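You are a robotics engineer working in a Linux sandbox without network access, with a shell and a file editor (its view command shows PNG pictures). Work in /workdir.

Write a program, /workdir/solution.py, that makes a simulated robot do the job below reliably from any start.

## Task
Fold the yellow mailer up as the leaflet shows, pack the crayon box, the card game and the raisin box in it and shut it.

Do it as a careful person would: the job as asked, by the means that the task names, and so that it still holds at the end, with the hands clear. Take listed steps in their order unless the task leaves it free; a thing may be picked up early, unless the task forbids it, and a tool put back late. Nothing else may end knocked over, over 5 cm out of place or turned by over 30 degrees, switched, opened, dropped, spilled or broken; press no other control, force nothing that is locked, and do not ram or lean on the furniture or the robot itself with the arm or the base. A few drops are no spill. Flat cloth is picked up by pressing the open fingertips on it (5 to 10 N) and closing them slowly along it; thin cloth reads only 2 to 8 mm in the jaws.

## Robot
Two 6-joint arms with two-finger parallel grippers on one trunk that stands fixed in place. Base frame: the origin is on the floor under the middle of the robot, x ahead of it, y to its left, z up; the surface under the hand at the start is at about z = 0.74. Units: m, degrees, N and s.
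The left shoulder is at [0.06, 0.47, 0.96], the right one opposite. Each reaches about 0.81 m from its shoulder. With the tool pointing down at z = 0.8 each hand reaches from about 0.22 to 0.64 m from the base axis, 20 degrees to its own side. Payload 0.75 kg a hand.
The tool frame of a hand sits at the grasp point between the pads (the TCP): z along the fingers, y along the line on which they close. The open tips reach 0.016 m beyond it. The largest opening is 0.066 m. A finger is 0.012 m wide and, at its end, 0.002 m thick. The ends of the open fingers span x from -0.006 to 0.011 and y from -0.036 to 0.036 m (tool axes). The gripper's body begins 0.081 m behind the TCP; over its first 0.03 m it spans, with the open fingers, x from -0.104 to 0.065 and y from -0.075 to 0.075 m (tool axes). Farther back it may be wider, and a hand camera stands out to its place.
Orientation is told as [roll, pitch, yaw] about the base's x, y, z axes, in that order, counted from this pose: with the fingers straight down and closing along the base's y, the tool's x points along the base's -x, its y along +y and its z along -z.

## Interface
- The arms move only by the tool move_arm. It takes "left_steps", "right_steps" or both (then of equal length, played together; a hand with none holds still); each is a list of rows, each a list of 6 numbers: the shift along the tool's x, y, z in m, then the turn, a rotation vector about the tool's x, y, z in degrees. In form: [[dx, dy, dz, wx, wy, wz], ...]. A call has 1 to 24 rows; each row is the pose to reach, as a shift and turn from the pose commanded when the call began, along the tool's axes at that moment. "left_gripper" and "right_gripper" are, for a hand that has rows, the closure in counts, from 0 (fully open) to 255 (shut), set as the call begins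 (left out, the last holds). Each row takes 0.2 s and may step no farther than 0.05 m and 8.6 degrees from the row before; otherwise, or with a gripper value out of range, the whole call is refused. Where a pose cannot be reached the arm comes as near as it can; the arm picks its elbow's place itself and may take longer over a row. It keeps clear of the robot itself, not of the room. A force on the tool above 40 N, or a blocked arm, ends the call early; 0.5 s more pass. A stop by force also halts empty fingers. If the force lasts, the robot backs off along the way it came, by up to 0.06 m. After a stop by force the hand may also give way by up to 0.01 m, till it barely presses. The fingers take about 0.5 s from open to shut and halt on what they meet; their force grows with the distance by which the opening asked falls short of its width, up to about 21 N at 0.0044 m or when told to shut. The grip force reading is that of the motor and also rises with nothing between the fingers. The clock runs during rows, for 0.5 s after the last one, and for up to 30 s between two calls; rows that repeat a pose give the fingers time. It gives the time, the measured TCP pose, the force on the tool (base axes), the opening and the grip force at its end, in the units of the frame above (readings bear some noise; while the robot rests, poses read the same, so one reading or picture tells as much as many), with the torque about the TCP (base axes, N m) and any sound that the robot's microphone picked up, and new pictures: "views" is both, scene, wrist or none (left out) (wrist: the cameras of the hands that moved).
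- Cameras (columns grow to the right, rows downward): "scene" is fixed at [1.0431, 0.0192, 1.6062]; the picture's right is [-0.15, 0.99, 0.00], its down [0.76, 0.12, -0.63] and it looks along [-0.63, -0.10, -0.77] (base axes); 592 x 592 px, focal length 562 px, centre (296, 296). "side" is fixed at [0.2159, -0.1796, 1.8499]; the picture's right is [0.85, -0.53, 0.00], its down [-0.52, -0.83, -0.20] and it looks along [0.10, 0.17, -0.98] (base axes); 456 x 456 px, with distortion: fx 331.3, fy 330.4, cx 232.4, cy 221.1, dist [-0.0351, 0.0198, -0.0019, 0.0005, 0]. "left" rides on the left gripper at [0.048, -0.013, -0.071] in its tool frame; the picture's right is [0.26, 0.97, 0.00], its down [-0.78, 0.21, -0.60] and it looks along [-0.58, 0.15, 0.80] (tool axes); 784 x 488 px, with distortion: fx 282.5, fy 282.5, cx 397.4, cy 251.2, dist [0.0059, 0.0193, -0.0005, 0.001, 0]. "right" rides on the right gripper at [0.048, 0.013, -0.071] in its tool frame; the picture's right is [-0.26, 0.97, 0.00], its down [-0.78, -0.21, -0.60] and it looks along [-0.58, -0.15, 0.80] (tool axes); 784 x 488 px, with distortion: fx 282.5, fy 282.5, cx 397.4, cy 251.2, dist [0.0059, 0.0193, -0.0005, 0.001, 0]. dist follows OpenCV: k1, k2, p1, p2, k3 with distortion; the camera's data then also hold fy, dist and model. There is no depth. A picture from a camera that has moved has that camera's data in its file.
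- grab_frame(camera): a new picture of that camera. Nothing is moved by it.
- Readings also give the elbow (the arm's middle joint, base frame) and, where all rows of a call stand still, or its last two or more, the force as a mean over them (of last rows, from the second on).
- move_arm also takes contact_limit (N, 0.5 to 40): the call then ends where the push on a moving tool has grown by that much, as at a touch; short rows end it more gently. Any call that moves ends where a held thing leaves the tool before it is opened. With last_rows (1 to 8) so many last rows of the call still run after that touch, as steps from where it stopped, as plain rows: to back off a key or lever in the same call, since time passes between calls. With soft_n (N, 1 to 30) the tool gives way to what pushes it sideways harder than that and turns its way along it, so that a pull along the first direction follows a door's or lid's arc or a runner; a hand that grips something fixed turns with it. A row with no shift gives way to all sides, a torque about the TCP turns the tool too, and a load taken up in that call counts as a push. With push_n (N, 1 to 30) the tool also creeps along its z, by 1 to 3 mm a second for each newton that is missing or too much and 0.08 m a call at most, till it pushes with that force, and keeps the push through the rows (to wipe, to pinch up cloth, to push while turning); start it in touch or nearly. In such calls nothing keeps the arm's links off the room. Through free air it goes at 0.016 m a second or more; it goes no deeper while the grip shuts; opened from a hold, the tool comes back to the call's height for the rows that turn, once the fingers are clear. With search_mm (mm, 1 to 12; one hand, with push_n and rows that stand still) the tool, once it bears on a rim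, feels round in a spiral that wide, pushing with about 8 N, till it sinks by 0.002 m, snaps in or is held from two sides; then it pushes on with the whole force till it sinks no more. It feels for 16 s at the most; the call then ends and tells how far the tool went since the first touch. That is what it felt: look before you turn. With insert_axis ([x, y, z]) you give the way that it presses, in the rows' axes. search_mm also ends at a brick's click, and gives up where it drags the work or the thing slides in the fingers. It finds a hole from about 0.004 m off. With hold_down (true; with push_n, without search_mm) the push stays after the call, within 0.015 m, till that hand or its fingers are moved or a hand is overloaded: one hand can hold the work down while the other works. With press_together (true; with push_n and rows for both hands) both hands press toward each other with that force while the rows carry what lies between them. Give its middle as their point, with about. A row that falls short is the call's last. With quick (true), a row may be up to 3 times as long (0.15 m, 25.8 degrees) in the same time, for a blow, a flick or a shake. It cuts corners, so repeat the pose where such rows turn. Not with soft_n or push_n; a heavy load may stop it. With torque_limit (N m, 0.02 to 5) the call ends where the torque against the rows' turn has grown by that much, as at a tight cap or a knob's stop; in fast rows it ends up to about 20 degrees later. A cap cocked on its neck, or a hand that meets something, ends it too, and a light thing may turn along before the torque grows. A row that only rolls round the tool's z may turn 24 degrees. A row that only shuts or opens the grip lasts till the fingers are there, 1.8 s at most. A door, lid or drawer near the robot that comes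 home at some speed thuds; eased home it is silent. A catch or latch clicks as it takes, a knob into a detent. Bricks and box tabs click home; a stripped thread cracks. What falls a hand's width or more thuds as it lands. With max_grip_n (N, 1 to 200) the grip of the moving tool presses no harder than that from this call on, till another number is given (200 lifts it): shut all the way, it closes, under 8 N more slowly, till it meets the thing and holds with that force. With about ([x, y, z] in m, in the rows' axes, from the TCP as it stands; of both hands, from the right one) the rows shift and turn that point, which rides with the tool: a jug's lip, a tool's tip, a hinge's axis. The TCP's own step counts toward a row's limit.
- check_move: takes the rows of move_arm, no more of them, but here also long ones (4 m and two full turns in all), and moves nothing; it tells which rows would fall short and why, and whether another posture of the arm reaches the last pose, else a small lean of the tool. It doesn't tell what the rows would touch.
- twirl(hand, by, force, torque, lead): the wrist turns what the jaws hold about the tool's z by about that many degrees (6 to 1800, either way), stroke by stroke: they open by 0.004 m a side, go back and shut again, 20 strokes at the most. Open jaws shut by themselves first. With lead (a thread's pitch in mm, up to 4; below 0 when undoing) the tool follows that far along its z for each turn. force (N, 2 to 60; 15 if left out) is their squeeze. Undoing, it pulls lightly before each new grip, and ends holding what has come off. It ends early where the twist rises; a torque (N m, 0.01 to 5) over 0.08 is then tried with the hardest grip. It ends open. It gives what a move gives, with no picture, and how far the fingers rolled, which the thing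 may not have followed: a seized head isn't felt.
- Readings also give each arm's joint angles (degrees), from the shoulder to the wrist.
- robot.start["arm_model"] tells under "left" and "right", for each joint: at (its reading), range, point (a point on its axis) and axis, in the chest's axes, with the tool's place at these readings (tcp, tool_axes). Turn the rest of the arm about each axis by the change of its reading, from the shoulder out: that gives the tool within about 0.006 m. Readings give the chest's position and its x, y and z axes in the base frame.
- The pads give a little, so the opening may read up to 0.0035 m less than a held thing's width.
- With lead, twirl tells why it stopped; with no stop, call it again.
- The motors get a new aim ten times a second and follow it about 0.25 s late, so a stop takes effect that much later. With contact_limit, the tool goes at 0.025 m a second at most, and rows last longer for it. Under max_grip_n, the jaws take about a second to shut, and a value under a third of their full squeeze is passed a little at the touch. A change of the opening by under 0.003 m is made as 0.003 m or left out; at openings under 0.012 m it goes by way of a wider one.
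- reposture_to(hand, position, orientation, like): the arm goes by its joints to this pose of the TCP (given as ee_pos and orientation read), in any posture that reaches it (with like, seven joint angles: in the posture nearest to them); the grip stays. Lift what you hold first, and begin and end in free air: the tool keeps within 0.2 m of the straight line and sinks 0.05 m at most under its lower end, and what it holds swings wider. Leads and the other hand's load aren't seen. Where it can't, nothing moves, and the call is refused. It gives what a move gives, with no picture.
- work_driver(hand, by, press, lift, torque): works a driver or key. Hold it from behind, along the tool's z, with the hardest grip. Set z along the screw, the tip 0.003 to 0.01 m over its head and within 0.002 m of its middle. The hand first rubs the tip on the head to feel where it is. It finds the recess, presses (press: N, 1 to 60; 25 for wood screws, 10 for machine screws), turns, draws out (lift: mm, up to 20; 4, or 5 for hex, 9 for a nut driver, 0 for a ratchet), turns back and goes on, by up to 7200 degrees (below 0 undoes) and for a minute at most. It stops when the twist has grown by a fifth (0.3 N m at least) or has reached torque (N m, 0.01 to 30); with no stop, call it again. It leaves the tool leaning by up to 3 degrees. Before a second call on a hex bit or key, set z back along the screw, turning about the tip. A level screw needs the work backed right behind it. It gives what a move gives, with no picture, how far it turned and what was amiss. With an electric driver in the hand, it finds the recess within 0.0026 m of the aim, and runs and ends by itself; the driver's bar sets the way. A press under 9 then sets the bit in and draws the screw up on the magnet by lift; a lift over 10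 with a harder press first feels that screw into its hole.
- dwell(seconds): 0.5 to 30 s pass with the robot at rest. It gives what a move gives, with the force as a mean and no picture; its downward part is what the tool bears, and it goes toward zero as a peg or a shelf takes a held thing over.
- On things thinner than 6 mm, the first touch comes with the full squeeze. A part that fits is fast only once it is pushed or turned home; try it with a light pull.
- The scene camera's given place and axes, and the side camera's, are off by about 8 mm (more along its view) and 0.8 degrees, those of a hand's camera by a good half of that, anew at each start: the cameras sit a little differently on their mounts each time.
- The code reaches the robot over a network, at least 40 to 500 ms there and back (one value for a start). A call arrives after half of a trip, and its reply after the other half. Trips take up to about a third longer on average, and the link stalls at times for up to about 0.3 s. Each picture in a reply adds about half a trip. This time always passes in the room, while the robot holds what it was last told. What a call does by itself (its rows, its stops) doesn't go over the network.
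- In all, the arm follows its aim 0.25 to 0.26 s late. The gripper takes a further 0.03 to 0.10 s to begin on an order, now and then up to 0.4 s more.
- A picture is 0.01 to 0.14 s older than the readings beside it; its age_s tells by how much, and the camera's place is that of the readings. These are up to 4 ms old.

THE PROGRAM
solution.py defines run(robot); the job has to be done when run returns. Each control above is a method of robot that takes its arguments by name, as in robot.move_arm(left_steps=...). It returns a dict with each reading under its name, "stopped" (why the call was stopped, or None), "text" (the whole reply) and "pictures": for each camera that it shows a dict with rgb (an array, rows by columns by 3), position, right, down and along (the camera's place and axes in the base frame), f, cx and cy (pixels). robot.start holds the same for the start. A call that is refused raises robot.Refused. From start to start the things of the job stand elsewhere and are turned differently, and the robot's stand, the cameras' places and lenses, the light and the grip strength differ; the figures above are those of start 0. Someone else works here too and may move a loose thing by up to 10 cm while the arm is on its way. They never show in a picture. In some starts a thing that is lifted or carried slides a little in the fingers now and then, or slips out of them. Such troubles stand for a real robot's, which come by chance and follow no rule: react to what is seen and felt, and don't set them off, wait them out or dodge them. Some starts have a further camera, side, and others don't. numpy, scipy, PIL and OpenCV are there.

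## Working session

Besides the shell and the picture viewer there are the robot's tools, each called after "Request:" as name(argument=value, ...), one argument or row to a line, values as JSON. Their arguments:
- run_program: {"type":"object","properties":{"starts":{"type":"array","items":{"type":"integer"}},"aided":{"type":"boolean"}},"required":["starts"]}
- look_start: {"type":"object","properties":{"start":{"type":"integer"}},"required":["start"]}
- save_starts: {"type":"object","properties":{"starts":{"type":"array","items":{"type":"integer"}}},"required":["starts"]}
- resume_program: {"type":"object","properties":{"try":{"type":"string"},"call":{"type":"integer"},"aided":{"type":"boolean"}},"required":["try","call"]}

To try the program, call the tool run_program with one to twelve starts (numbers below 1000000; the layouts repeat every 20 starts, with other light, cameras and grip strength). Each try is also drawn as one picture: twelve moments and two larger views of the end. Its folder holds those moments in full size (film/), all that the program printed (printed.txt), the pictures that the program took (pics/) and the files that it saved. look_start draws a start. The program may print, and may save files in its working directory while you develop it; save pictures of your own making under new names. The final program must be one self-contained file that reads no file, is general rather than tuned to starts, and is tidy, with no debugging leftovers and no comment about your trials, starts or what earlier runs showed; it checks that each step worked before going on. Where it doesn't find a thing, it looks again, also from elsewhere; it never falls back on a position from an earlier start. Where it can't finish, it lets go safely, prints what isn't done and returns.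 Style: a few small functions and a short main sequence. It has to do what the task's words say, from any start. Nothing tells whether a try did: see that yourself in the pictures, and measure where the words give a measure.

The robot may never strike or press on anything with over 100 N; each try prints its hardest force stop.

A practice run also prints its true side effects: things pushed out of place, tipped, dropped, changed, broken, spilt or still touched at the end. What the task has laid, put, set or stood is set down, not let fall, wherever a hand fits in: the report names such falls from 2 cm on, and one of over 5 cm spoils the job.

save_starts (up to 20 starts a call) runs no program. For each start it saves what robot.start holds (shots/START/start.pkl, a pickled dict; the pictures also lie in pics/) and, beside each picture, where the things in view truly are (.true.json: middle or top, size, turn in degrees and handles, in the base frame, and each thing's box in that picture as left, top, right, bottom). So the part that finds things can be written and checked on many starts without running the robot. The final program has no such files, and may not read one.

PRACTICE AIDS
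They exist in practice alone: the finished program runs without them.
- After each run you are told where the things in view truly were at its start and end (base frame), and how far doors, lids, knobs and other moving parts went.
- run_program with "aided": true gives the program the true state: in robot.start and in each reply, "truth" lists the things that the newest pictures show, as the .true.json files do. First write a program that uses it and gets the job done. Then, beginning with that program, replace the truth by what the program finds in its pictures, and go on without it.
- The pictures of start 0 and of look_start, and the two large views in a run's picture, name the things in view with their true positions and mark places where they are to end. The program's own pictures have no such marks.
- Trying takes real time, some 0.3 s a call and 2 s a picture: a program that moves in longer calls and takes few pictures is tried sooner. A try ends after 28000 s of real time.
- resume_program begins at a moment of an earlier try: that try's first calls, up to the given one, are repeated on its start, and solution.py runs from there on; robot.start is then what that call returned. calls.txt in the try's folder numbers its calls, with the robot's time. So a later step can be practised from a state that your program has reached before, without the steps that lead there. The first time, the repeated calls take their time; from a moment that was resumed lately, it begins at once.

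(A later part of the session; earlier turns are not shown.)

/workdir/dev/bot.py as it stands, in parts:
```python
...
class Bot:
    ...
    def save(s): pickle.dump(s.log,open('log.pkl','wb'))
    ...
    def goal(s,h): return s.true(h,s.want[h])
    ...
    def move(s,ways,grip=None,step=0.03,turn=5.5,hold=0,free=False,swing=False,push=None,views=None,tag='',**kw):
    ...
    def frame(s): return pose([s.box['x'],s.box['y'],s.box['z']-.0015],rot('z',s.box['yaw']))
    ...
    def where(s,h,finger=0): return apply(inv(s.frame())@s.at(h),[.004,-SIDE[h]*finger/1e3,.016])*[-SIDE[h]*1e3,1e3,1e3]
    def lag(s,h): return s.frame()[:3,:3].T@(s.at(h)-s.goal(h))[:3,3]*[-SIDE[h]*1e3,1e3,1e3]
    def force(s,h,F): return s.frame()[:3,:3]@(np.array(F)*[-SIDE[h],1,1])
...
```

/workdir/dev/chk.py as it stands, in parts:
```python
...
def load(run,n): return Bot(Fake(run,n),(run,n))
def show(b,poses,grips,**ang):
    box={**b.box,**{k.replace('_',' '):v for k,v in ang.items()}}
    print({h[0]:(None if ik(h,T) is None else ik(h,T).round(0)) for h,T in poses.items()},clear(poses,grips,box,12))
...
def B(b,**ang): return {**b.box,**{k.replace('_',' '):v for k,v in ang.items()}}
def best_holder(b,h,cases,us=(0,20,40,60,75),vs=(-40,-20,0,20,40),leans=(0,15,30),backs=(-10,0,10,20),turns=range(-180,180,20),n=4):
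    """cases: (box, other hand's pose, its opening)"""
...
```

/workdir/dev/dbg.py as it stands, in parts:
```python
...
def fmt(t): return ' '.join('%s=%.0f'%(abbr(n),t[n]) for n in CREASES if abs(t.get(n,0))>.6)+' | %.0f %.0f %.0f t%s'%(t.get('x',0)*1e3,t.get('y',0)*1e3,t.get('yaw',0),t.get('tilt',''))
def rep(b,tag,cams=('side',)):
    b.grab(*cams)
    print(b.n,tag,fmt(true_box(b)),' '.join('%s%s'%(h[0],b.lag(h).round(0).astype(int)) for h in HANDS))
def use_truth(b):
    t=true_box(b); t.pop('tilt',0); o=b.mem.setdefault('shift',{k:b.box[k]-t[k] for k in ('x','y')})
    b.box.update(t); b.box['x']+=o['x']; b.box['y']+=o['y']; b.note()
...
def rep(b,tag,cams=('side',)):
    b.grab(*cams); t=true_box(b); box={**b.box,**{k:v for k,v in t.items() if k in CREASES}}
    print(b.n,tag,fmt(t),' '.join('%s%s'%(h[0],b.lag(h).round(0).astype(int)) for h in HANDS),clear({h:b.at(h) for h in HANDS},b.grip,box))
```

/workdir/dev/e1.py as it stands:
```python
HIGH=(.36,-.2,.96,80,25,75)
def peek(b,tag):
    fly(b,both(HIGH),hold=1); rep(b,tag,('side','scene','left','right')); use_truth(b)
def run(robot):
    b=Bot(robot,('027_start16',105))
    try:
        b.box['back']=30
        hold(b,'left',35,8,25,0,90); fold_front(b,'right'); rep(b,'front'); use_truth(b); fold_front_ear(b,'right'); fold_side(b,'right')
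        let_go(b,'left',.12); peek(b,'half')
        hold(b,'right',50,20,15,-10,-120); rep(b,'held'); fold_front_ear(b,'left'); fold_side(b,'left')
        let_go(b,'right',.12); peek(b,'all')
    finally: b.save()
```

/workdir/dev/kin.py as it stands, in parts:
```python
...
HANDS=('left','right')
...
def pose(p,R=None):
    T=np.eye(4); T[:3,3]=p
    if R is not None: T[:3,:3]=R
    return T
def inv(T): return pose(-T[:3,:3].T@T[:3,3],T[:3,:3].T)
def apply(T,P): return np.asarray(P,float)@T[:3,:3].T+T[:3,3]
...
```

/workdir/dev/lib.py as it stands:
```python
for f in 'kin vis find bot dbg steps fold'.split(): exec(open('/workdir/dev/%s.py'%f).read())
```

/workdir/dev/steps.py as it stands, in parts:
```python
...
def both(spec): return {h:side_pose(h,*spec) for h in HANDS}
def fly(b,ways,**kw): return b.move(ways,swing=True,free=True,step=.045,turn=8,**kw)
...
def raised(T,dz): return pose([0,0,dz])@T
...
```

Request:
resume_program(
  try="027_start16",
  call=105,
  aided=true,
)

```text
start 16: the program ran to its end; ended at 289 s after 80 calls; force stops 0; side effects: none; picture: runs/028_start16/film.png
truly, at the start (base frame, m): yellow mailer middle [0.35, 0.145, 0.741], turned 146.0 degrees; crayon box middle [0.357, 0.363, 0.748], turned -25.0 degrees; yellow mailer inside top [0.348, 0.142, 0.743], turned 146.0 degrees; card game middle [0.551, -0.341, 0.749], turned -67.0 degrees; raisin box middle [0.368, -0.368, 0.749], turned 21.0 degrees; yellow mailer front wall middle [0.4, 0.219, 0.741], turned to 0.0 degrees (shut 90.0, open 0.0); yellow mailer left lid wing middle [0.344, -0.064, 0.741], turned to 0.0 degrees (shut 90.0, open 0.0); yellow mailer right front ear middle [0.299, 0.284, 0.741], turned to -0.0 degrees (shut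 90.0, open 0.0); yellow mailer right outer wall middle [0.241, 0.218, 0.741], turned to -0.0 degrees (shut 90.0, open 0.0); yellow mailer left front ear middle [0.499, 0.151, 0.741], turned to -0.0 degrees (shut 90.0, open 0.0); yellow mailer back wall middle [0.301, 0.071, 0.741], turned to -0.0 degrees (shut 90.0, open 0.0); yellow mailer tuck flap middle [0.206, -0.072, 0.741], turned to -0.0 degrees (shut 90.0, open 0.0); yellow mailer left outer wall middle [0.459, 0.072, 0.741], turned to -0.0 degrees (shut 90.0, open 0.0); yellow mailer right wall top middle [0.211, 0.238, 0.741], turned to -0.0 degrees (shut 90.0, open 0.0); yellow mailer lid middle [0.252, -0.002, 0.741], turned to -0.0 degrees (shut 90.0, open 0.0); yellow mailer right back ear middle [0.202, 0.139, 0.741], turned to 0.0 degrees (shut 90.0, open 0.0)
truly, at the end (base frame, m): yellow mailer middle [0.425, -0.005, 0.742], turned -83.0 degrees; crayon box middle [0.357, 0.363, 0.748], turned -25.0 degrees; yellow mailer inside top [0.429, -0.004, 0.743], turned -83.0 degrees; card game middle [0.551, -0.341, 0.749], turned -67.0 degrees; raisin box middle [0.368, -0.368, 0.749], turned 21.0 degrees; yellow mailer right front ear middle [0.379, -0.125, 0.777], turned to 40.5 degrees (shut 90.0, open 0.0); yellow mailer left front ear middle [0.353, 0.101, 0.777], turned to 41.7 degrees (shut 90.0, open 0.0); yellow mailer left inner wall middle [0.401, 0.195, 0.749], turned to 12.7 degrees (shut 90.0, open 0.0); yellow mailer left wall top middle [0.405, 0.161, 0.742], turned to -0.3 degrees (shut 90.0, open 0.0); yellow mailer right inner wall middle [0.448, -0.204, 0.75], turned to 15.8 degrees (shut 90.0, open 0.0); yellow mailer right wall top middle [0.444, -0.17, 0.742], turned to -1.4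 degrees (shut 90.0, open 0.0); yellow mailer left outer wall middle [0.409, 0.126, 0.742], turned to 0.1 degrees (shut 90.0, open 0.0); yellow mailer left back ear middle [0.484, 0.109, 0.777], turned to 63.8 degrees (shut 90.0, open 0.0); yellow mailer right outer wall middle [0.44, -0.135, 0.742], turned to 0.1 degrees (shut 90.0, open 0.0); yellow mailer right back ear middle [0.509, -0.102, 0.776], turned to 62.9 degrees (shut 90.0, open 0.0); yellow mailer front wall middle [0.351, -0.013, 0.769], turned to 57.2 degrees (shut 90.0, open 0.0)
truly, parts that move: yellow mailer front wall turns from 90 (shut) to 0 (open) degrees: 0 at the start, 0 to 113.9 on the way, 57.2 at the end; yellow mailer left lid wing turns from 90 (shut) to 0 (open) degrees: 0 at the start, 0 to 0 on the way, 0 at the end; yellow mailer right front ear turns from 90 (shut) to 0 (open) degrees: -0 at the start, -0 to 80 on the way, 40.5 at the end; yellow mailer right outer wall turns from 90 (shut) to 0 (open) degrees: -0 at the start, -0 to 0.4 on the way, 0.1 at the end; yellow mailer left front ear turns from 90 (shut) to 0 (open) degrees: -0 at the start, -0 to 83.3 on the way, 41.7 at the end; yellow mailer back wall turns from 90 (shut) to 0 (open) degrees: -0 at the start, -0 to 81.2 on the way, 30.1 at the end; yellow mailer tuck flap turns from 90 (shut) to 0 (open) degrees: -0 at the start, -0 to -0 on the way, -0 at the end; yellow mailer left outer wall turns from 90 (shut) to 0 (open) degrees: -0 at the start, -0 to 0.6 on the way, 0.1 at the end
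  pry right z 1.7 [-10.  -6.  10.] [0.5 0.9 0.6]
114   pried front=7 back=30 LBE=64 RBE=63 | 414 0 -89 t0 l[7 2 0] r[11 24  1] hands:15
116 rest front=7 back=30 LBE=64 RBE=63 | 414 0 -89 t0 l[7 2 0] r[ 1  0 -2] 
120   swung62 front=54 back=30 LBE=64 RBE=63 | 419 1 -86 t0 l[8 4 0] r[ 0  0 -1] 
122   swung122 front=114 back=30 LBE=64 RBE=63 | 419 1 -86 t0 l[8 4 0] r[-3  0  0] hands:26
125 front front=57 back=30 LBE=64 RBE=63 | 419 1 -86 t0 l[8 4 0] r[ 1 -1 -2] 
128 ear1 front=62 back=30 LBE=64 RFE=30 RBE=63 | 419 1 -86 t0 l[8 4 0] r[ 2 -4 -3] r.fing~RFE:2
130 ear2 front=86 back=30 LBE=64 RFE=80 RBE=63 | 420 6 -89 t0 l[13  7  0] r[27 14 -3] r.fing~front:1
  pry right z -0.3 [ -8. -13.  10.] [-4.4 -2.   0.8]
137   pried front=57 back=30 LBE=64 RFE=41 RBE=63 RT=-1 RI=22 | 420 6 -89 t0 l[13  7  0] r[-27 -13   9] 
139 rest front=57 back=30 LBE=64 RFE=41 RBE=63 RT=-1 RI=22 | 420 6 -89 t0 l[13  7  0] r[-2  0  1] 
143   swung62 front=57 back=30 LBE=64 RFE=41 RBE=63 RT=-2 RI=16 | 420 7 -88 t0 l[13  6  0] r[-4 -3  1] 
145   swung122 front=57 back=30 LBE=64 RFE=41 RBE=63 | 420 7 -88 t0 l[13  6  0] r[-3 -3  0] 
153 half front=57 LBE=64 RFE=41 RBE=63 RT=-2 RI=16 | 419 8 -89 t0 l[ 0  0 -1] r[ 0 -1 -2] 
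157 held front=57 back=30 LBE=64 RFE=41 RBE=63 RT=-2 RI=16 | 420 8 -89 t0 l[ 0  0 -1] r[-1  0  0] 
160 ear1 front=62 back=30 LFE=36 LBE=64 RFE=41 RBE=63 RT=-2 | 420 8 -89 t0 l[ 0 -1 -1] r[-1 -1  0] l.fing~LFE:1
162 ear2 front=79 back=30 LFE=83 LBE=64 RFE=40 RBE=63 RT=-1 | 425 -4 -83 t0 l[14 10  1] r[ 9  8 -1] l.fing~front:2
  pry left z 0.5 [-4.  9.  8.] [-7.6 -1.6  0.9]
169   pried front=57 back=30 LFE=42 LBE=64 LI=18 RFE=40 RBE=63 RT=-1 | 425 -4 -83 t0 l[-21  -9   7] r[9 8 0] 
171 rest front=57 back=30 LFE=42 LBE=64 LI=18 RFE=40 RBE=63 RT=-1 | 425 -4 -83 t0 l[-2  1  1] r[9 8 0] 
175   swung62 front=57 back=30 LFE=42 LBE=64 LI=13 RFE=40 RBE=63 RT=-1 | 425 -4 -83 t0 l[-2 -1  2] r[10  7  0] 
177   swung122 front=57 back=30 LFE=42 LBE=64 RFE=40 RBE=63 RT=-1 RI=16 | 425 -4 -83 t0 l[-2  0  2] r[10  7  0] hands:18
185 all front=57 LFE=42 LBE=64 LI=13 RFE=40 RBE=63 RT=-1 RI=16 | 425 -5 -83 t0 l[ 1  1 -1] r[ 0  2 -1]
```

```bash
cd /workdir/dev; cat > fold.py <<'E'
PRESS=11
def other(h): return HANDS[h=='left']
def cs(a): return np.array([np.cos(np.radians(a)),np.sin(np.radians(a))])
def hold(b,h,u,v,lean=15,back=0,turn=0):
    T=b.tip(h,(u,v,3),lean,back,turn)
    fly(b,{h:raised(T,.12)},grip={h:0})
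    b.move({h:[raised(T,.02),raised(T,.005),raised(T,-.0015)]},hold=1)
    b.move({h:b.at(h)},hold=1,push={h:(0,0,-PRESS)})
def let_go(b,h,dz=.05): b.move({h:[b.at(h),raised(b.at(h),dz)]},step=.02)
def work(b,h,path,force=(0,0,0),**kw):
    """moves one hand with this push, which the holding hand answers"""
    k=other(h); F=b.force(h,force)
    return b.move({h:path,k:b.goal(k)},push={h:F,k:(-F[0],-F[1],-PRESS)},**kw)
def finger_at(b,h,hinge,out):
    """pose of an open hand whose outer fingertip is r out from a crease and z up, leaning outward"""
    def at(r,z,lean=10,gap=60):
        p=np.r_[np.add(hinge,np.multiply(r,out)),z]
        return b.tip(h,p,lean,0,180,-gap/2) if out[0] else b.tip(h,p,0,lean,-90,gap/2)
    return at
def pry(b,h,hinge,out,length):
    """starts a flat flap by the friction of one finger on its edge"""
    at=finger_at(b,h,hinge,out); inward=-np.r_[out,0]
    fly(b,{h:at(length+7,100)},grip={h:.06}); b.move({h:at(length+7,15)},free=True)
    b.move({h:at(length+7,-1.5)},step=.012,hold=1)
    z=b.lag(h)[2]-1.5; arc=lambda *angles:[at(*(length*cs(a)+[0,z])) for a in angles]
    work(b,h,arc(0),4.5*inward-[0,0,3],step=.004,hold=1); rep(b,'  edge')
    work(b,h,arc(8,16,24),4.5*inward,step=.01); rep(b,'  24')
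    work(b,h,arc(36,48),2*inward,step=.015); rep(b,'  pried')
    work(b,h,at(length+14,length*cs(48)[1]),step=.015)
def swing(b,h,hinge,out,length,start,end,force,lean=25,bend=0,over=18):
    """turns a started flap on, with its edge lying on the leaning finger"""
    at=finger_at(b,h,hinge,out); over=min(over,(length*cs(start)[1]-2)/cs(lean)[0])
    tip=lambda a:length*cs(a)-over*cs(max(90-lean,a+bend))+1.5*cs(a-90)+[0,1.5]
    b.move({h:[at(length+bend+8,30,lean),at(length+bend+4,3,lean)]},step=.02)
    b.move({h:at(*tip(start),lean)},step=.008,hold=1); rep(b,'  under')
    for part in np.array_split(np.arange(end,start,-12)[::-1],2):
        a=part[-1]; work(b,h,[at(*tip(a),lean) for a in part],force*np.r_[-cs(a)[1]*np.array(out),cs(a)[0]],step=.012,hold=1); rep(b,'  swung%d'%a)
    work(b,h,[at(*tip(a),lean) for a in np.arange(end-15,end/2-20,-15)],step=.025)
    let_go(b,h,.06)
def ear_grip(b,h,wall,ear,slant,finger=0,at=(129,86)): return b.tip(h,(*at,1.5),90,0,0,finger,slant,'back_ear',back_wall=wall,back_ear=ear)
def fold_front(b,h):
    pry(b,h,(20,-56.5),(0,-1),64.5); rep(b,'rest'); use_truth(b)
    swing(b,h,(70,-56.5),(0,-1),64.5,b.box['front'],125,2,15)
def fold_front_ear(b,h):
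    at=lambda a,up=20:b.tip(h,(133,-56.5-up,1.5),0,90,-90,on='front_ear',front_ear=a)
    fly(b,{h:at(0,100)},grip={h:.04})
    b.move({h:at(0)},step=.02); b.move({},grip={h:.012},hold=1)
    b.move({h:[at(a) for a in (20,40,60)]},turn=8,hold=1); rep(b,'ear1')
    b.move({h:[at(a) for a in (80,100,120,132)]},turn=8,hold=1); rep(b,'ear2')
    b.move({h:[at(a) for a in (110,90,65)]},turn=8); b.move({h:[at(65),at(65,100)]},grip={h:.025})
def fold_side(b,h):
    pry(b,h,(166.7,0),(1,0),66); rep(b,'rest'); use_truth(b)
    swing(b,h,(98.3,0),(1,0),123,11,122,.6,35,17,20)
def fold_back_ear(b,h):
    pry(b,h,(94.8,85),(1,0),52.2); rep(b,'rest'); use_truth(b)
    swing(b,h,(94.8,85),(1,0),52.2,b.box[h+' back ear'],122,1,25,over=14)
def raise_back(b,h,far):
    """turns the back wall up by its ear and, half way, slides the box out from the robot"""
    k=other(h); crank=lambda *angles:[ear_grip(b,h,a,75,43) for a in angles]
    fly(b,{h:ear_grip(b,h,0,70,43)@pose([0,0,-.06])},grip={h:.05})
    b.move({h:crank(0)},step=.015,hold=1)
    b.move({},grip={h:0},hold=2); print('pinch',b.r[h+'_width'],b.r[h+'_finger_force'])
    b.move({h:crank(14,28,42,55)},step=.01); rep(b,'55')
    shift=pose(b.frame()[:3,1]*far); b.box['x']+=shift[0,3]; b.box['y']+=shift[1,3]
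    b.move({h:crank(55),k:shift@b.at(k)},step=.015,hold=1,push={k:b.force(k,(0,2,-3))}); rep(b,'slid'); use_truth(b)
    b.move({h:crank(68,80,90),k:b.at(k)},step=.01,hold=1,push={k:(0,0,-8)}); rep(b,'92')
    b.move({h:crank(75,55,38)},step=.012)
    b.move({},grip={h:.03},hold=2)
    b.move({h:b.at(h)@pose([0,0,-.05])})
E
sed -i "s/hold(b,'left',35,8,25,0,90); /hold(b,'left',35,8,25,0,90); rep(b,'held'); use_truth(b); /; s/rep(b,'held'); fold_front_ear/rep(b,'held'); use_truth(b); fold_front_ear/" e1.py
cat > t.py <<'E'
exec(open('chk.py').read())
b=load('027_start16',105); b.box.update(back=30,front=60)
for h,H in (('right',b.tip('left',(35,8,3),25,0,90)),('left',b.tip('right',(50,20,3),15,-10,-120))):
  at=lambda a,up=20:b.tip(h,(133,-56.5-up,1.5),0,90,-90,on='front_ear',front_ear=a)
  for p in ((0,100),(0,),(60,),(100,),(132,),(65,100)): show(b,{h:at(*p),other(h):H},{h:.015,other(h):0},**{h+'_front_ear':p[0]})
E
python3 t.py; ./mk e1.py
```

```text
{'r': array([ 71.,  19., 115., -43.,  45.,  14.]), 'l': array([ -44.,   47.,   81.,  -30.,   39., -109.])} l.rail~LBE:12
{'r': array([ 65.,  31., 113., -52.,  36.,  21.]), 'l': array([ -44.,   47.,   81.,  -30.,   39., -109.])} l.rail~LBE:12
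{'r': array([ 62.,  32., 107., -47.,  38., -48.]), 'l': array([ -44.,   47.,   81.,  -30.,   39., -109.])} l.rail~LBE:12
{'r': array([ 63.,  34., 101., -44.,  41., -91.]), 'l': array([ -44.,   47.,   81.,  -30.,   39., -109.])} l.rail~LBE:12
{'r': array([  65.,   37.,   97.,  -43.,   43., -123.]), 'l': array([ -44.,   47.,   81.,  -30.,   39., -109.])} r.fing~front:2 l.rail~LBE:12
{'r': array([ 68.,  21., 108., -40.,  48., -58.]), 'l': array([ -44.,   47.,   81.,  -30.,   39., -109.])} l.rail~LBE:12
{'l': array([-68.,  18., 117.,  45.,  40.,  -8.]), 'r': array([ 42.,  52.,  67.,  21.,  58., -24.])} 
{'l': array([-62.,  30., 114.,  55.,  32., -16.]), 'r': array([ 42.,  52.,  67.,  21.,  58., -24.])} 
{'l': array([-60.,  32., 107.,  48.,  34.,  53.]), 'r': array([ 42.,  52.,  67.,  21.,  58., -24.])} 
{'l': array([-62.,  34., 101.,  45.,  37.,  96.]), 'r': array([ 42.,  52.,  67.,  21.,  58., -24.])} 
{'l': array([-64.,  36.,  98.,  44.,  39., 128.]), 'r': array([ 42.,  52.,  67.,  21.,  58., -24.])} l.fing~front:2
{'l': array([-65.,  20., 110.,  40.,  43.,  64.]), 'r': array([ 42.,  52.,  67.,  21.,  58., -24.])} 
```

Request:
resume_program(
  try="027_start16",
  call=105,
  aided=true,
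)

```text
start 16: the program ran to its end; ended at 304 s after 99 calls; force stops 0; side effects: none; picture: runs/029_start16/film.png
truly, at the start (base frame, m): yellow mailer middle [0.35, 0.145, 0.741], turned 146.0 degrees; crayon box middle [0.357, 0.363, 0.748], turned -25.0 degrees; yellow mailer inside top [0.348, 0.142, 0.743], turned 146.0 degrees; card game middle [0.551, -0.341, 0.749], turned -67.0 degrees; raisin box middle [0.368, -0.368, 0.749], turned 21.0 degrees; yellow mailer front wall middle [0.4, 0.219, 0.741], turned to 0.0 degrees (shut 90.0, open 0.0); yellow mailer left lid wing middle [0.344, -0.064, 0.741], turned to 0.0 degrees (shut 90.0, open 0.0); yellow mailer right front ear middle [0.299, 0.284, 0.741], turned to -0.0 degrees (shut 90.0, open 0.0); yellow mailer right outer wall middle [0.241, 0.218, 0.741], turned to -0.0 degrees (shut 90.0, open 0.0); yellow mailer left front ear middle [0.499, 0.151, 0.741], turned to -0.0 degrees (shut 90.0, open 0.0); yellow mailer back wall middle [0.301, 0.071, 0.741], turned to -0.0 degrees (shut 90.0, open 0.0); yellow mailer tuck flap middle [0.206, -0.072, 0.741], turned to -0.0 degrees (shut 90.0, open 0.0); yellow mailer left outer wall middle [0.459, 0.072, 0.741], turned to -0.0 degrees (shut 90.0, open 0.0); yellow mailer right wall top middle [0.211, 0.238, 0.741], turned to -0.0 degrees (shut 90.0, open 0.0); yellow mailer lid middle [0.252, -0.002, 0.741], turned to -0.0 degrees (shut 90.0, open 0.0); yellow mailer right back ear middle [0.202, 0.139, 0.741], turned to 0.0 degrees (shut 90.0, open 0.0)
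truly, at the end (base frame, m): yellow mailer middle [0.409, 0.0, 0.742], turned -90.0 degrees; crayon box middle [0.357, 0.363, 0.748], turned -25.0 degrees; yellow mailer inside top [0.413, 0.0, 0.743], turned -90.0 degrees; card game middle [0.551, -0.341, 0.749], turned -67.0 degrees; raisin box middle [0.368, -0.368, 0.749], turned 21.0 degrees; yellow mailer left inner wall middle [0.409, 0.154, 0.828], turned to 14.7 degrees (shut 90.0, open 0.0); yellow mailer right inner wall middle [0.408, -0.158, 0.825], turned to 15.9 degrees (shut 90.0, open 0.0); yellow mailer left wall top middle [0.409, 0.141, 0.795], turned to 3.3 degrees (shut 90.0, open 0.0); yellow mailer right wall top middle [0.408, -0.144, 0.793], turned to 2.7 degrees (shut 90.0, open 0.0); yellow mailer right front ear middle [0.348, -0.106, 0.78], turned to 63.1 degrees (shut 90.0, open 0.0); yellow mailer left front ear middle [0.349, 0.106, 0.78], turned to 63.6 degrees (shut 90.0, open 0.0); yellow mailer left outer wall middle [0.409, 0.119, 0.767], turned to 51.6 degrees (shut 90.0, open 0.0); yellow mailer right outer wall middle [0.408, -0.12, 0.766], turned to 48.6 degrees (shut 90.0, open 0.0); yellow mailer right back ear middle [0.481, -0.107, 0.776], turned to 63.2 degrees (shut 90.0, open 0.0); yellow mailer left back ear middle [0.481, 0.105, 0.777], turned to 64.4 degrees (shut 90.0, open 0.0); yellow mailer right lid wing middle [0.569, -0.112, 0.801], turned to 0.0 degrees (shut 90.0, open 0.0)
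truly, parts that move: yellow mailer front wall turns from 90 (shut) to 0 (open) degrees: 0 at the start, 0 to 123.6 on the way, 49 at the end; yellow mailer left lid wing turns from 90 (shut) to 0 (open) degrees: 0 at the start, 0 to 0 on the way, 0 at the end; yellow mailer right front ear turns from 90 (shut) to 0 (open) degrees: -0 at the start, -0 to 121.7 on the way, 63.1 at the end; yellow mailer right outer wall turns from 90 (shut) to 0 (open) degrees: -0 at the start, -0 to 104.4 on the way, 48.6 at the end; yellow mailer left front ear turns from 90 (shut) to 0 (open) degrees: -0 at the start, -0 to 121.6 on the way, 63.6 at the end; yellow mailer back wall turns from 90 (shut) to 0 (open) degrees: -0 at the start, -0 to 29.9 on the way, 29.8 at the end; yellow mailer tuck flap turns from 90 (shut) to 0 (open) degrees: -0 at the start, -0 to -0 on the way, -0 at the end; yellow mailer left outer wall turns from 90 (shut) to 0 (open) degrees: -0 at the start, -0 to 106.5 on the way, 51.6 at the end
 t0 l[ 5 -4  0] r[-1  0 -1] hands:28
127   swung125 front=124 back=30 LBE=64 RBE=63 | 408 0 -90 t0 l[ 5 -3  0] r[-2 -1 -1] hands:17
130 front front=62 back=30 LBE=64 RBE=63 | 408 0 -90 t0 l[ 5 -3 -1] r[ 0 -1 -2] 
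135 ear1 front=63 back=30 LBE=64 RFE=48 RBE=63 | 408 0 -90 t0 l[ 5 -3 -1] r[ 4 -2 -2] r.fing~RFE:3
137 ear2 front=54 back=30 LBE=64 RFE=122 RBE=63 | 408 0 -90 t0 l[ 5 -3 -1] r[ 3  0 -1] r.fing~RFE:1
144   edge front=54 back=30 LBE=64 RFE=62 RBE=63 | 408 -1 -90 t0 l[ 4 -3  0] r[ 2 -1  1] 
146   24 front=54 back=30 LBE=64 RFE=62 RBE=63 RT=11 RI=12 | 408 -1 -90 t0 l[ 4 -3  0] r[3 0 0] 
148   pried front=54 back=30 LBE=64 RFE=62 RBE=63 RT=15 RI=38 | 409 0 -90 t0 l[ 4 -3  0] r[0 1 3] 
150 rest front=54 back=30 LBE=64 RFE=62 RBE=63 RT=1 RI=14 | 409 0 -90 t0 l[ 4 -3  0] r[-1  1  1] 
153   under front=54 back=30 LBE=64 RFE=62 RBE=63 RO=2 RT=4 RI=19 | 409 0 -90 t0 l[ 4 -3  0] r[ 3  1 -2] r.fing~RI:2
155   swung62 front=54 back=30 LBE=64 RFE=62 RBE=63 RO=49 RT=8 RI=25 | 409 0 -90 t0 l[ 4 -3  0] r[-1  0  0] 
157   swung122 front=54 back=30 LBE=64 RFE=115 RBE=106 RO=104 RT=12 RI=30 | 409 0 -90 t0 l[ 4 -3  0] r[ 3  1 -1] 
165 half LBE=64 RFE=63 RBE=63 RO=51 RT=3 RI=16 | 408 1 -90 t0 l[-1  1  1] r[ 2  0 -1] 
169 held front=52 back=30 LBE=64 RFE=63 RBE=63 RO=50 RT=3 RI=16 | 408 0 -90 t0 l[-1  1  1] r[0 0 0] 
174 ear1 front=59 back=30 LFE=49 LBE=64 RFE=63 RBE=63 RO=49 RT=3 | 408 0 -90 t0 l[ 1 -1  0] r[ 0 -1  0] l.fing~LFE:3
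176 ear2 front=46 back=30 LFE=122 LBE=64 RFE=63 RBE=63 RO=49 RT=3 RI=16 | 408 0 -90 t0 l[1 2 2] r[ 0 -1  0] l.fing~LFE:3
183   edge front=48 back=30 LFE=62 LBE=64 RFE=63 RBE=63 RO=49 RT=3 | 408 1 -90 t0 l[2 1 1] r[0 0 0] 
185   24 front=48 back=30 LFE=62 LBE=64 LT=11 LI=12 RFE=63 RBE=63 RO=49 RT=3 | 409 1 -90 t0 l[ 3  2 -1] r[0 0 0] 
187   pried front=48 back=30 LFE=62 LBE=64 LT=16 LI=35 RFE=63 RBE=63 RO=49 RT=3 | 409 1 -90 t0 l[2 2 2] r[0 0 0] 
189 rest front=48 back=30 LFE=62 LT=1 LI=13 RFE=63 RBE=63 RO=49 RT=3 RI=16 | 409 1 -90 t0 l[0 1 0] r[0 0 0] 
192   under front=48 back=30 LFE=62 LBE=64 LO=2 LT=5 LI=17 RFE=63 RBE=63 RO=49 RT=3 | 409 1 -90 t0 l[ 3  2 -1] r[0 0 0] l.fing~LI:3
194   swung62 front=48 back=30 LFE=62 LBE=64 LO=48 LT=9 LI=23 RFE=63 RBE=63 RO=49 RT=3 | 409 1 -90 t0 l[1 1 0] r[0 0 0] 
196   swung122 front=49 back=30 LFE=116 LBE=109 LO=106 LT=12 LI=26 RFE=63 RBE=63 RO=49 RT=3 | 409 1 -90 t0 l[ 2  2 -2] r[0 0 0] hands:22
204 all LFE=64 LBE=64 LO=52 LT=3 LI=15 RFE=63 RBE=63 RO=49 RT=3 RI=16 | 409 0 -90 t0 l[ 2  1 -3] r[-1  2 -1]
```

```bash
cd /workdir/runs/029_start16/pics; ls | tail -5; ../../../dev/mont 2 0.8 $(ls *.png | tail -4)
```

```text
238_scene.png
239_left.json
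239_left.png
240_right.json
240_right.png
```

View /workdir/v/a.png

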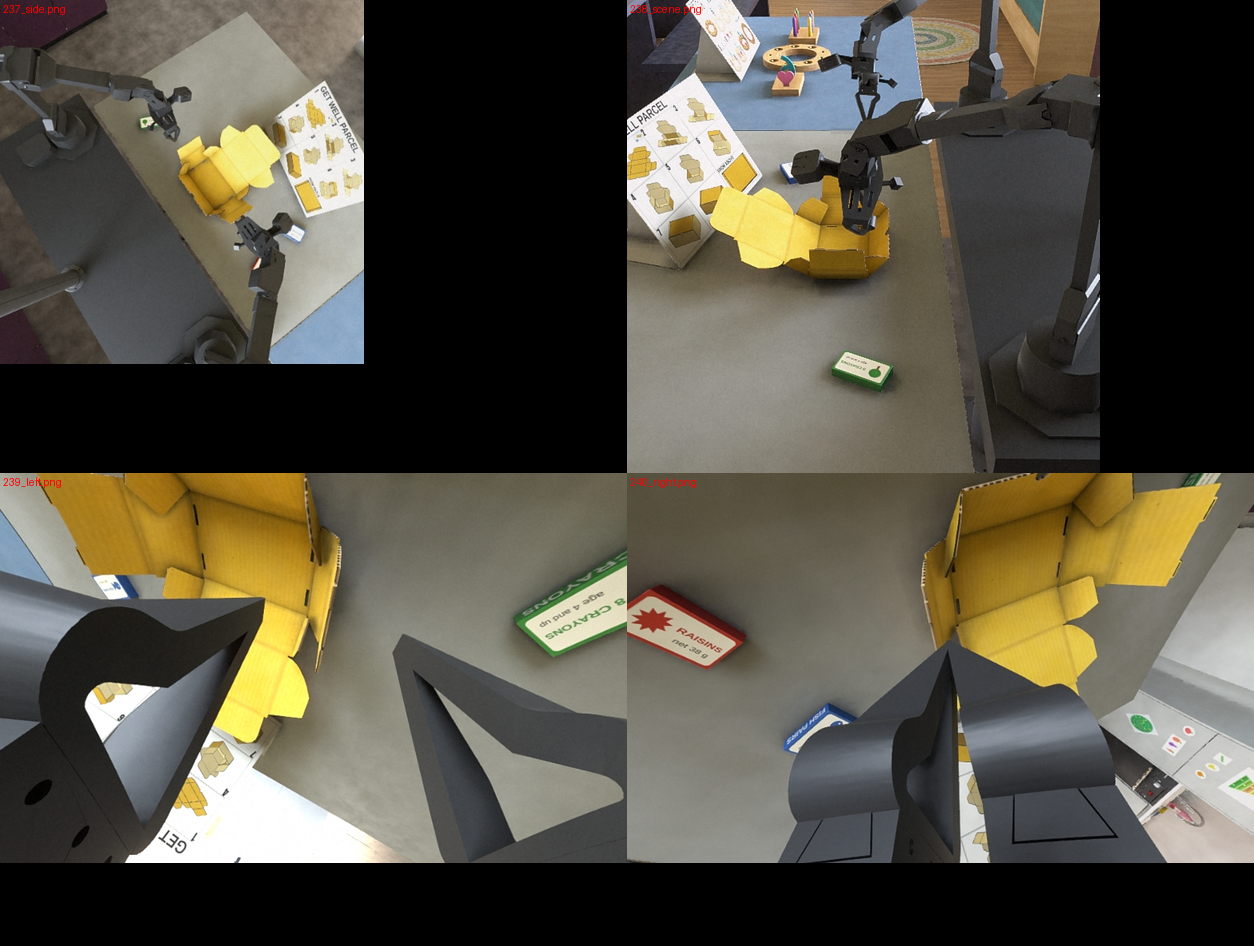

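```bash
cd /workdir/dev; cat > t.py <<'E'
exec(open('chk.py').read())
b=load('029_start16',204); print(fmt(b.box))
base=dict(front=50)
print('crank')
for slant in (50,58):
  for at in ((129,86),(133,93)):
    for a,e in ((30,65),(55,85),(75,100),(91,90),(91,100),(91,112)):
        print(slant,at,a,e,end=' '); show(b,{'right':ear_grip(b,'right',a,e,slant,at=at)},{'right':0.003},back=a,right_back_ear=e,left_back_ear=88 if a>70 else 64,**base)
print('span')
for turn,side in ((90,-1),(-90,1),(80,-1)):
  for e in (100,112):
    T=b.tip('left',(88,-58,47),5,8,turn,33*side); print(turn,e,end=' ')
    show(b,{'left':T,'right':ear_grip(b,'right',91,e,55,at=(133,93))},{'left':.066,'right':.003},back=91,front=90,left_back_ear=88,left_front_ear=88,right_front_ear=88,right_back_ear=e)
E
python3 t.py | sed 's/array//g; s/  */ /g'
```

```text
front=48 back=30 LFE=64 LBE=64 LO=52 LT=3 LI=15 RFE=63 RBE=63 RO=49 RT=3 RI=16 | 408 -1 -90 t
crank
50 (129, 86) 30 65 {'r': ([ 31., 59., 47., 25., 85., -170.])} 
50 (129, 86) 55 85 {'r': ([ 44., 43., 74., -1., 57., -139.])} 
50 (129, 86) 75 100 {'r': ([ 55., 43., 81., -31., 51., -97.])} 
50 (129, 86) 91 90 {'r': ([ 59., 39., 99., -66., 38., -68.])} r.fing~RFE:3 r.rail~RI:0 r.d405~front:5
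50 (129, 86) 91 100 {'r': ([ 61., 43., 91., -58., 47., -68.])} r.d405~front:1
50 (129, 86) 91 112 {'r': ([ 62., 48., 80., -50., 58., -66.])} r.d405~front:0
50 (133, 93) 30 65 {'r': ([ 31., 60., 46., 25., 87., -170.])} 
50 (133, 93) 55 85 {'r': ([ 44., 43., 73., -1., 58., -139.])} 
50 (133, 93) 75 100 {'r': ([ 55., 42., 81., -31., 52., -98.])} 
50 (133, 93) 91 90 {'r': ([ 59., 38., 99., -65., 38., -69.])} r.fing~RFE:4 r.rail~RI:2
50 (133, 93) 91 100 {'r': ([ 61., 42., 91., -57., 48., -68.])} r.d405~front:8
50 (133, 93) 91 112 {'r': ([ 62., 47., 80., -49., 59., -67.])} r.d405~front:2
58 (129, 86) 30 65 {'r': ([ 31., 74., 21., 27., 104., -165.])} r.cam~RW:11
58 (129, 86) 55 85 {'r': ([ 42., 48., 65., 4., 68., -144.])} 
58 (129, 86) 75 100 {'r': ([ 52., 44., 77., -20., 55., -108.])} 
58 (129, 86) 91 90 {'r': ([ 56., 39., 95., -49., 37., -86.])} r.rail~RI:1
58 (129, 86) 91 100 {'r': ([ 58., 42., 89., -45., 45., -81.])} 
58 (129, 86) 91 112 {'r': ([ 59., 47., 79., -40., 56., -75.])} r.d405~front:6
58 (133, 93) 30 65 {'r': None} 
58 (133, 93) 55 85 {'r': ([ 42., 47., 64., 4., 69., -144.])} 
58 (133, 93) 75 100 {'r': ([ 52., 43., 77., -20., 56., -108.])} 
58 (133, 93) 91 90 {'r': ([ 57., 37., 96., -48., 37., -86.])} r.rail~RI:2
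58 (133, 93) 91 100 {'r': ([ 58., 41., 89., -45., 46., -81.])} 
58 (133, 93) 91 112 {'r': ([ 59., 46., 79., -40., 57., -76.])} 
span
90 100 {'l': ([ -51., 34., 91., 4., 46., -143.]), 'r': ([ 59., 41., 90., -49., 46., -76.])} r.fing~RFE:1
90 112 {'l': ([ -51., 34., 91., 4., 46., -143.]), 'r': ([ 60., 46., 79., -44., 57., -72.])} hands:14
-90 100 {'l': ([-51., 35., 89., 4., 47., 36.]), 'r': ([ 59., 41., 90., -49., 46., -76.])} l.cam~LI:12 r.fing~RFE:1 hands:4
-90 112 {'l': ([-51., 35., 89., 4., 47., 36.]), 'r': ([ 60., 46., 79., -44., 57., -72.])} l.cam~LI:12 hands:2
80 100 {'l': ([ -51., 33., 92., 4., 46., -153.]), 'r': ([ 59., 41., 90., -49., 46., -76.])} r.fing~RFE:1
80 112 {'l': ([ -51., 33., 92., 4., 46., -153.]), 'r': ([ 60., 46., 79., -44., 57., -72.])} hands:21
```

```bash
cd /workdir/dev; cat > t.py <<'E'
exec(open('chk.py').read())
b=load('029_start16',204)
cases=[(B(b,back=a,right_back_ear=e,left_back_ear=88 if a>70 else 64),ear_grip(b,'right',a,e,55,at=(131,90)),.003) for a,e in ((30,65),(60,90),(91,110))]
for c in cases: show(b,{'right':c[1]},{'right':0.003},back=c[0]['back'],right_back_ear=c[0]['right back ear'])
best_holder(b,'left',cases,us=(50,62,74),vs=(-40,-25,-10,5),leans=(0,8,16),backs=(0,10,20),turns=range(-180,180,20),n=6)
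E
python3 t.py | sed 's/array//g; s/  */ /g'
```

```text
{'r': ([ 31., 67., 33., 26., 97., -167.])} 
{'r': ([ 46., 45., 71., -4., 61., -133.])} 
{'r': ([ 60., 46., 81., -45., 55., -73.])} r.d405~front:6
(50, -40, 16, 0, 60) [111. 4. 3.] [ -49. 42. 89. -17. 38. -157.]
(62, -40, 16, 0, 60) [111. 3. 14.] [ -48. 40. 92. -18. 37. -155.]
(62, 5, 8, 0, 80) [159. 2. 2.] [ -47. 48. 75. -7. 52. -143.]
(74, -10, 0, 0, 80) [144. 1. 2.] [ -49. 48. 74. 0. 58. -149.]
(50, -10, 16, 0, 80) [143. 1. 4.] [ -47. 45. 83. -16. 42. -135.]
(62, -10, 8, 0, 80) [144. 1. 1.] [ -48. 46. 79. -7. 50. -144.]
```

```bash
cd /workdir/dev; cat > t.py <<'E'
exec(open('chk.py').read())
b=load('029_start16',204)
cases=[(B(b,back=a,right_back_ear=e,left_back_ear=75 if a>60 else 64),ear_grip(b,'right',a,e,55,at=(131,90)),.003) for a,e in ((30,65),(72,92))]
best_holder(b,'left',cases,us=(20,35,50,62),vs=(-25,-10,5),leans=(0,10,20),backs=(0,10,20),turns=range(-180,180,20),n=6)
E
python3 t.py | sed 's/array//g; s/  */ /g'
```

```text
(50, -25, 0, 20, 40) [74. 22. 19.] [-59. 44. 85. 25. 43. 143.]
(50, -10, 0, 20, 40) [89. 18. 19.] [-58. 45. 82. 25. 44. 145.]
(35, -25, 10, 20, 40) [78. 18. 20.] [-58. 42. 90. 23. 30. 146.]
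(62, -25, 0, 20, 60) [89. 18. 19.] [-59. 43. 88. 26. 42. 163.]
(62, -25, 0, 20, 20) [63. 17. 20.] [-59. 43. 88. 26. 42. 123.]
(50, -25, 0, 20, 20) [63. 17. 16.] [-60. 44. 84. 25. 44. 123.]
```

```bash
cd /workdir/dev; cat > roll.py <<'E'
def stand_back(b):
    h,k='right','left'; grip=lambda a,e:ear_grip(b,h,a,e,55,at=(131,90)); a0=b.box['back']
    fly(b,{h:pose([-.02,0,.06])@grip(a0,62)},grip={h:.03})
    b.move({h:grip(a0,63)},step=.015,hold=1); rep(b,'round')
    b.move({},grip={h:0},hold=2); print('pinch',b.r[h+'_width'],b.r[h+'_finger_force'])
    b.move({h:[grip(45,78),grip(60,88),grip(72,92)]},step=.01,hold=1); rep(b,'72')
    b.move({h:b.goal(h),k:[b.at(k),raised(b.at(k),.1)]},push={h:(0,0,-4)}); rep(b,'alone')
    fly(b,{k:span_at(b,50,40,130)},grip={k:.066})
    b.move({h:[grip(82,102),grip(92,110)]},step=.01,push={h:(0,0,-4)})
    b.move({h:b.goal(h)},push={h:(0,0,-10)},hold=1); rep(b,'92')
def span_at(b,a,r=0,z=0,back=12,over=19):
    e=64.5*cs(a)-over*cs(max(90-back,a))+1.5*cs(a-90)+[r,z+1.5]
    return b.tip('left',(87,-56.5-e[0],e[1]),8,back,82,-33)
def span_walls(b):
    h,k='left','right'; a0=b.box['front']
    b.move({h:[span_at(b,a0,12,60),span_at(b,a0,10)]},step=.02,hold=1)
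    for angles,F in (((a0,62,72),(-1,1.5,0)),((82,92),(-2,3,0))):
        b.move({h:[span_at(b,a) for a in angles]},step=.008,hold=1,push={h:b.force(h,F)}); rep(b,'front%d'%angles[-1])
    print(b.where(h,33))
    b.move({h:span_at(b,92,back=4)},turn=3,hold=1,push={h:b.force(h,(-1,3,-4))}); rep(b,'landed'); print(b.where(h,33))
    b.move({h:b.goal(h)},hold=1,push={h:b.force(h,(0,3,-10))}); rep(b,'pressed',('side','left')); print(b.where(h,33))
    b.move({k:b.at(k)},grip={k:.02},hold=2); b.move({k:b.at(k)@pose([0,0,-.07])},step=.015); rep(b,'held',('side','left'))
def roll(b,h):
    at=lambda u,z,gap=60:b.tip(h,(u,0,z),0,16,0,-gap/2)
    fly(b,{h:at(150,150)},grip={h:.06})
    b.move({h:[at(190,140),at(188,97)]},step=.02)
    b.move({h:[at(174,97),at(150,108),at(120,114),at(95,113)]},step=.015,hold=1); rep(b,'up')
    arc=lambda a,gap:at(*(np.array([95,68])+47*cs(a)),gap)
    b.move({h:[arc(a,60) for a in (115,135,155,175)]},step=.012,hold=1); rep(b,'175')
    for angles,gap in (((190,205),52),((215,225),42),((235,245),28)):
        b.move({h:[arc(a,gap) for a in angles]},grip={h:gap/1e3},step=.008,hold=1); rep(b,'%d'%angles[-1])
    r=b.move({h:at(95,22,0)},grip={h:0},step=.004,hold=3); print(r['text'][-300:]); rep(b,'shut')
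    b.move({},grip={h:.03},hold=2); rep(b,'open')
    b.move({h:b.at(h)@pose([0,0,-.08])})
E
sed -i 's/fold.py "\$@"/fold.py roll.py "$@"/' mk; sed -i "s/steps fold'/steps fold roll'/" lib.py
cat > e1.py <<'E'
HIGH=(.36,-.2,.96,80,25,75)
def peek(b,tag):
    fly(b,both(HIGH),hold=1); rep(b,tag,('side','scene','left','right')); use_truth(b)
def run(robot):
    b=Bot(robot,('029_start16',204))
    try:
        hold(b,'left',50,-15,0,20,40); rep(b,'held'); use_truth(b)
        stand_back(b); use_truth(b); span_walls(b); use_truth(b); roll(b,'right'); rep(b,'rolled')
        let_go(b,'left',.1); peek(b,'all')
    finally: b.save()
E
cat > t.py <<'E'
exec(open('chk.py').read())
b=load('029_start16',204)
grip=lambda a,e:ear_grip(b,'right',a,e,55,at=(131,90))
show(b,{'right':pose([-.02,0,.06])@grip(30,62)},{'right':.03})
st=dict(back=91,left_back_ear=88,right_back_ear=110)
for T in (span_at(b,50,40,130),span_at(b,48,12,60),span_at(b,48,10)): show(b,{'left':T,'right':grip(92,110)},{'left':.066,'right':0},**st)
st.update(front=90,left_front_ear=88,right_front_ear=88)
for T in (span_at(b,92),span_at(b,92,back=4)): show(b,{'left':T,'right':grip(92,110)},{'left':.066,'right':0},**st); print(apply(inv(b.frame())@T,[.004,-.033,.016])*1e3)
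at=lambda u,z,gap=60:b.tip('right',(u,0,z),0,16,0,-gap/2)
st.update(right_back_ear=88)
for p,o,t,i in (((150,150),50,3,16),((188,97),50,3,16),((95,113),85,10,20),((48,70),90,20,70),((62,35,42),90,45,90),((95,22,0),90,90,90)): show(b,{'left':T,'right':at(*p)},{'left':.066,'right':(p+(60,))[2]/1e3 or .01},right_outer=o,right_top=t,right_inner=i,**st)
E
python3 t.py | sed 's/array//g; s/  */ /g'; ./mk e1.py
```

```text
{'r': ([ 31., 55., 45., 28., 96., -170.])} 
{'l': ([ -60., 13., 101., 8., 53., -161.]), 'r': ([ 60., 46., 82., -46., 55., -71.])} r.d405~front:4
{'l': ([ -57., 22., 103., 8., 42., -159.]), 'r': ([ 60., 46., 82., -46., 55., -71.])} r.d405~front:4
{'l': ([ -56., 29., 105., 10., 33., -161.]), 'r': ([ 60., 46., 82., -46., 55., -71.])} r.d405~front:4 hands:28
{'l': ([ -51., 31., 97., 7., 39., -153.]), 'r': ([ 60., 46., 82., -46., 55., -71.])} hands:29
[-96.096 7.7841 59.3628]
{'l': ([ -48., 34., 91., -3., 46., -144.]), 'r': ([ 60., 46., 82., -46., 55., -71.])} l.rail~lid:7 hands:29
[-96.096 8.8765 50.3085]
{'l': ([ -48., 34., 91., -3., 46., -144.]), 'r': ([ 45., 16., 101., -14., 52., -127.])} l.rail~lid:7
{'l': ([ -48., 34., 91., -3., 46., -144.]), 'r': ([ 41., 17., 111., -16., 41., -127.])} l.rail~lid:7
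{'l': ([ -48., 34., 91., -3., 46., -144.]), 'r': ([ 50., 26., 93., -16., 52., -121.])} l.rail~lid:7
{'l': ([ -48., 34., 91., -3., 46., -144.]), 'r': ([ 54., 36., 84., -17., 51., -117.])} l.rail~lid:7
{'l': ([ -48., 34., 91., -3., 46., -144.]), 'r': ([ 54., 39., 86., -18., 46., -115.])} l.rail~lid:7
{'l': ([ -48., 34., 91., -3., 46., -144.]), 'r': ([ 53., 39., 89., -19., 43., -114.])} l.rail~lid:7 r.fing~RI:2
```

```bash
cd /workdir/dev; sed -i 's/back=12,over=19/back=13,over=22/; s/span_at(b,92,back=4)/span_at(b,92,back=6)/' roll.py; ./mk e1.py
```

```text
(no output)
```

Request:
resume_program(
  try="029_start16",
  call=204,
  aided=true,
)

```text
start 16: the program crashed; ended at 334 s after 14 calls; force stops 0; side effects: parcel right back ear is still touched; picture: runs/030_start16/film.png
truly, at the start (base frame, m): yellow mailer middle [0.35, 0.145, 0.741], turned 146.0 degrees; crayon box middle [0.357, 0.363, 0.748], turned -25.0 degrees; yellow mailer inside top [0.348, 0.142, 0.743], turned 146.0 degrees; card game middle [0.551, -0.341, 0.749], turned -67.0 degrees; raisin box middle [0.368, -0.368, 0.749], turned 21.0 degrees; yellow mailer front wall middle [0.4, 0.219, 0.741], turned to 0.0 degrees (shut 90.0, open 0.0); yellow mailer left lid wing middle [0.344, -0.064, 0.741], turned to 0.0 degrees (shut 90.0, open 0.0); yellow mailer right front ear middle [0.299, 0.284, 0.741], turned to -0.0 degrees (shut 90.0, open 0.0); yellow mailer right outer wall middle [0.241, 0.218, 0.741], turned to -0.0 degrees (shut 90.0, open 0.0); yellow mailer left front ear middle [0.499, 0.151, 0.741], turned to -0.0 degrees (shut 90.0, open 0.0); yellow mailer back wall middle [0.301, 0.071, 0.741], turned to -0.0 degrees (shut 90.0,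 open 0.0); yellow mailer tuck flap middle [0.206, -0.072, 0.741], turned to -0.0 degrees (shut 90.0, open 0.0); yellow mailer left outer wall middle [0.459, 0.072, 0.741], turned to -0.0 degrees (shut 90.0, open 0.0); yellow mailer right wall top middle [0.211, 0.238, 0.741], turned to -0.0 degrees (shut 90.0, open 0.0); yellow mailer lid middle [0.252, -0.002, 0.741], turned to -0.0 degrees (shut 90.0, open 0.0); yellow mailer right back ear middle [0.202, 0.139, 0.741], turned to 0.0 degrees (shut 90.0, open 0.0)
truly, at the end (base frame, m): yellow mailer middle [0.407, 0.0, 0.742], turned -90.0 degrees; crayon box middle [0.357, 0.363, 0.748], turned -25.0 degrees; yellow mailer inside top [0.411, 0.0, 0.743], turned -90.0 degrees; card game middle [0.551, -0.341, 0.749], turned -67.0 degrees; raisin box middle [0.368, -0.368, 0.749], turned 21.0 degrees; yellow mailer right back ear middle [0.45, -0.094, 0.779], turned to 91.8 degrees (shut 90.0, open 0.0); yellow mailer right outer wall middle [0.408, -0.12, 0.766], turned to 48.5 degrees (shut 90.0, open 0.0); yellow mailer right wall top middle [0.408, -0.143, 0.793], turned to 2.7 degrees (shut 90.0, open 0.0); yellow mailer right inner wall middle [0.408, -0.158, 0.825], turned to 15.9 degrees (shut 90.0, open 0.0); yellow mailer right front ear middle [0.348, -0.106, 0.78], turned to 63.1 degrees (shut 90.0, open 0.0); yellow mailer right lid wing middle [0.502, -0.11, 0.856], turned to 0.0 degrees (shut 90.0, open 0.0); yellow mailer left front ear middle [0.347, 0.106, 0.78], turned to 63.5 degrees (shut 90.0, open 0.0); yellow mailer back wall middle [0.474, 0.001, 0.773], turned to 72.0 degrees (shut 90.0, open 0.0); yellow mailer front wall middle [0.33, 0.0, 0.766], turned to 49.0 degrees (shut 90.0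, open 0.0); yellow mailer left back ear middle [0.451, 0.105, 0.778], turned to 66.9 degrees (shut 90.0, open 0.0); yellow mailer left outer wall middle [0.407, 0.123, 0.763], turned to 41.4 degrees (shut 90.0, open 0.0)
truly, parts that move: yellow mailer front wall turns from 90 (shut) to 0 (open) degrees: 0 at the start, 0 to 123.6 on the way, 49 at the end; yellow mailer left lid wing turns from 90 (shut) to 0 (open) degrees: 0 at the start, 0 to 0 on the way, 0 at the end; yellow mailer right front ear turns from 90 (shut) to 0 (open) degrees: -0 at the start, -0 to 121.7 on the way, 63.1 at the end; yellow mailer right outer wall turns from 90 (shut) to 0 (open) degrees: -0 at the start, -0 to 104.4 on the way, 48.5 at the end; yellow mailer left front ear turns from 90 (shut) to 0 (open) degrees: -0 at the start, -0 to 121.6 on the way, 63.5 at the end; yellow mailer back wall turns from 90 (shut) to 0 (open) degrees: -0 at the start, -0 to 72 on the way, 72 at the end; yellow mailer tuck flap turns from 90 (shut) to 0 (open) degrees: -0 at the start, -0 to -0 on the way, -0 at the end; yellow mailer left outer wall turns from 90 (shut) to 0 (open) degrees: -0 at the start, -0 to 106.5 on the way, 41.4 at the end
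209 held front=49 back=30 LFE=64 LBE=64 LO=51 LT=3 LI=15 RFE=63 RO=48 RT=3 RI=16 | 408 0 -90 t0 l[ 1 -1 -1] r[-1  1 -1] 
213 round front=49 back=30 LFE=64 LBE=64 LO=51 LT=3 RBE=63 RO=48 RT=3 RI=16 | 408 0 -90 t0 l[ 1 -1 -1] r[0 0 1] 
pinch 0.0017 32.6
216 72 front=49 back=72 LFE=64 LBE=67 LO=42 RFE=63 RBE=92 RO=48 RT=3 RI=16 | 408 0 -90 t0 l[ 1 -1 -1] r[1 1 1] hands:29
218 alone front=49 back=72 LFE=64 LBE=67 LO=41 RFE=63 RBE=92 RO=48 RT=3 RI=16 | 407 0 -90 t0 l[0 1 0] r[1 0 1] 
Traceback (most recent call last):
  File "solution.py", line 518, in run
    stand_back(b); use_truth(b); span_walls(b); use_truth(b); roll(b,'right'); rep(b,'rolled')
    ~~~~~~~~~~^^^
  File "solution.py", line 484, in stand_back
    fly(b,{k:span_at(b,50,40,130)},grip={k:.066})
    ~~~^^^^^^^^^^^^^^^^^^^^^^^^^^^^^^^^^^^^^^^^^^
  File "solution.py", line 365, in fly
    def fly(b,ways,**kw): return b.move(ways,swing=True,free=True,step=.045,turn=8,**kw)
                                 ~~~~~~^^^^^^^^^^^^^^^^^^^^^^^^^^^^^^^^^^^^^^^^^^^^^^^^^
  File "solution.py", line 261, in move
    if np.abs(np.diff(path[h],axis=0)).max()>40: raise Trouble('the %s wrist would flip'%h)
                                                 ^^^^^^^^^^^^^^^^^^^^^^^^^^^^^^^^^^^^^^^^^^
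<run_path>.Trouble: the left wrist would flip
```

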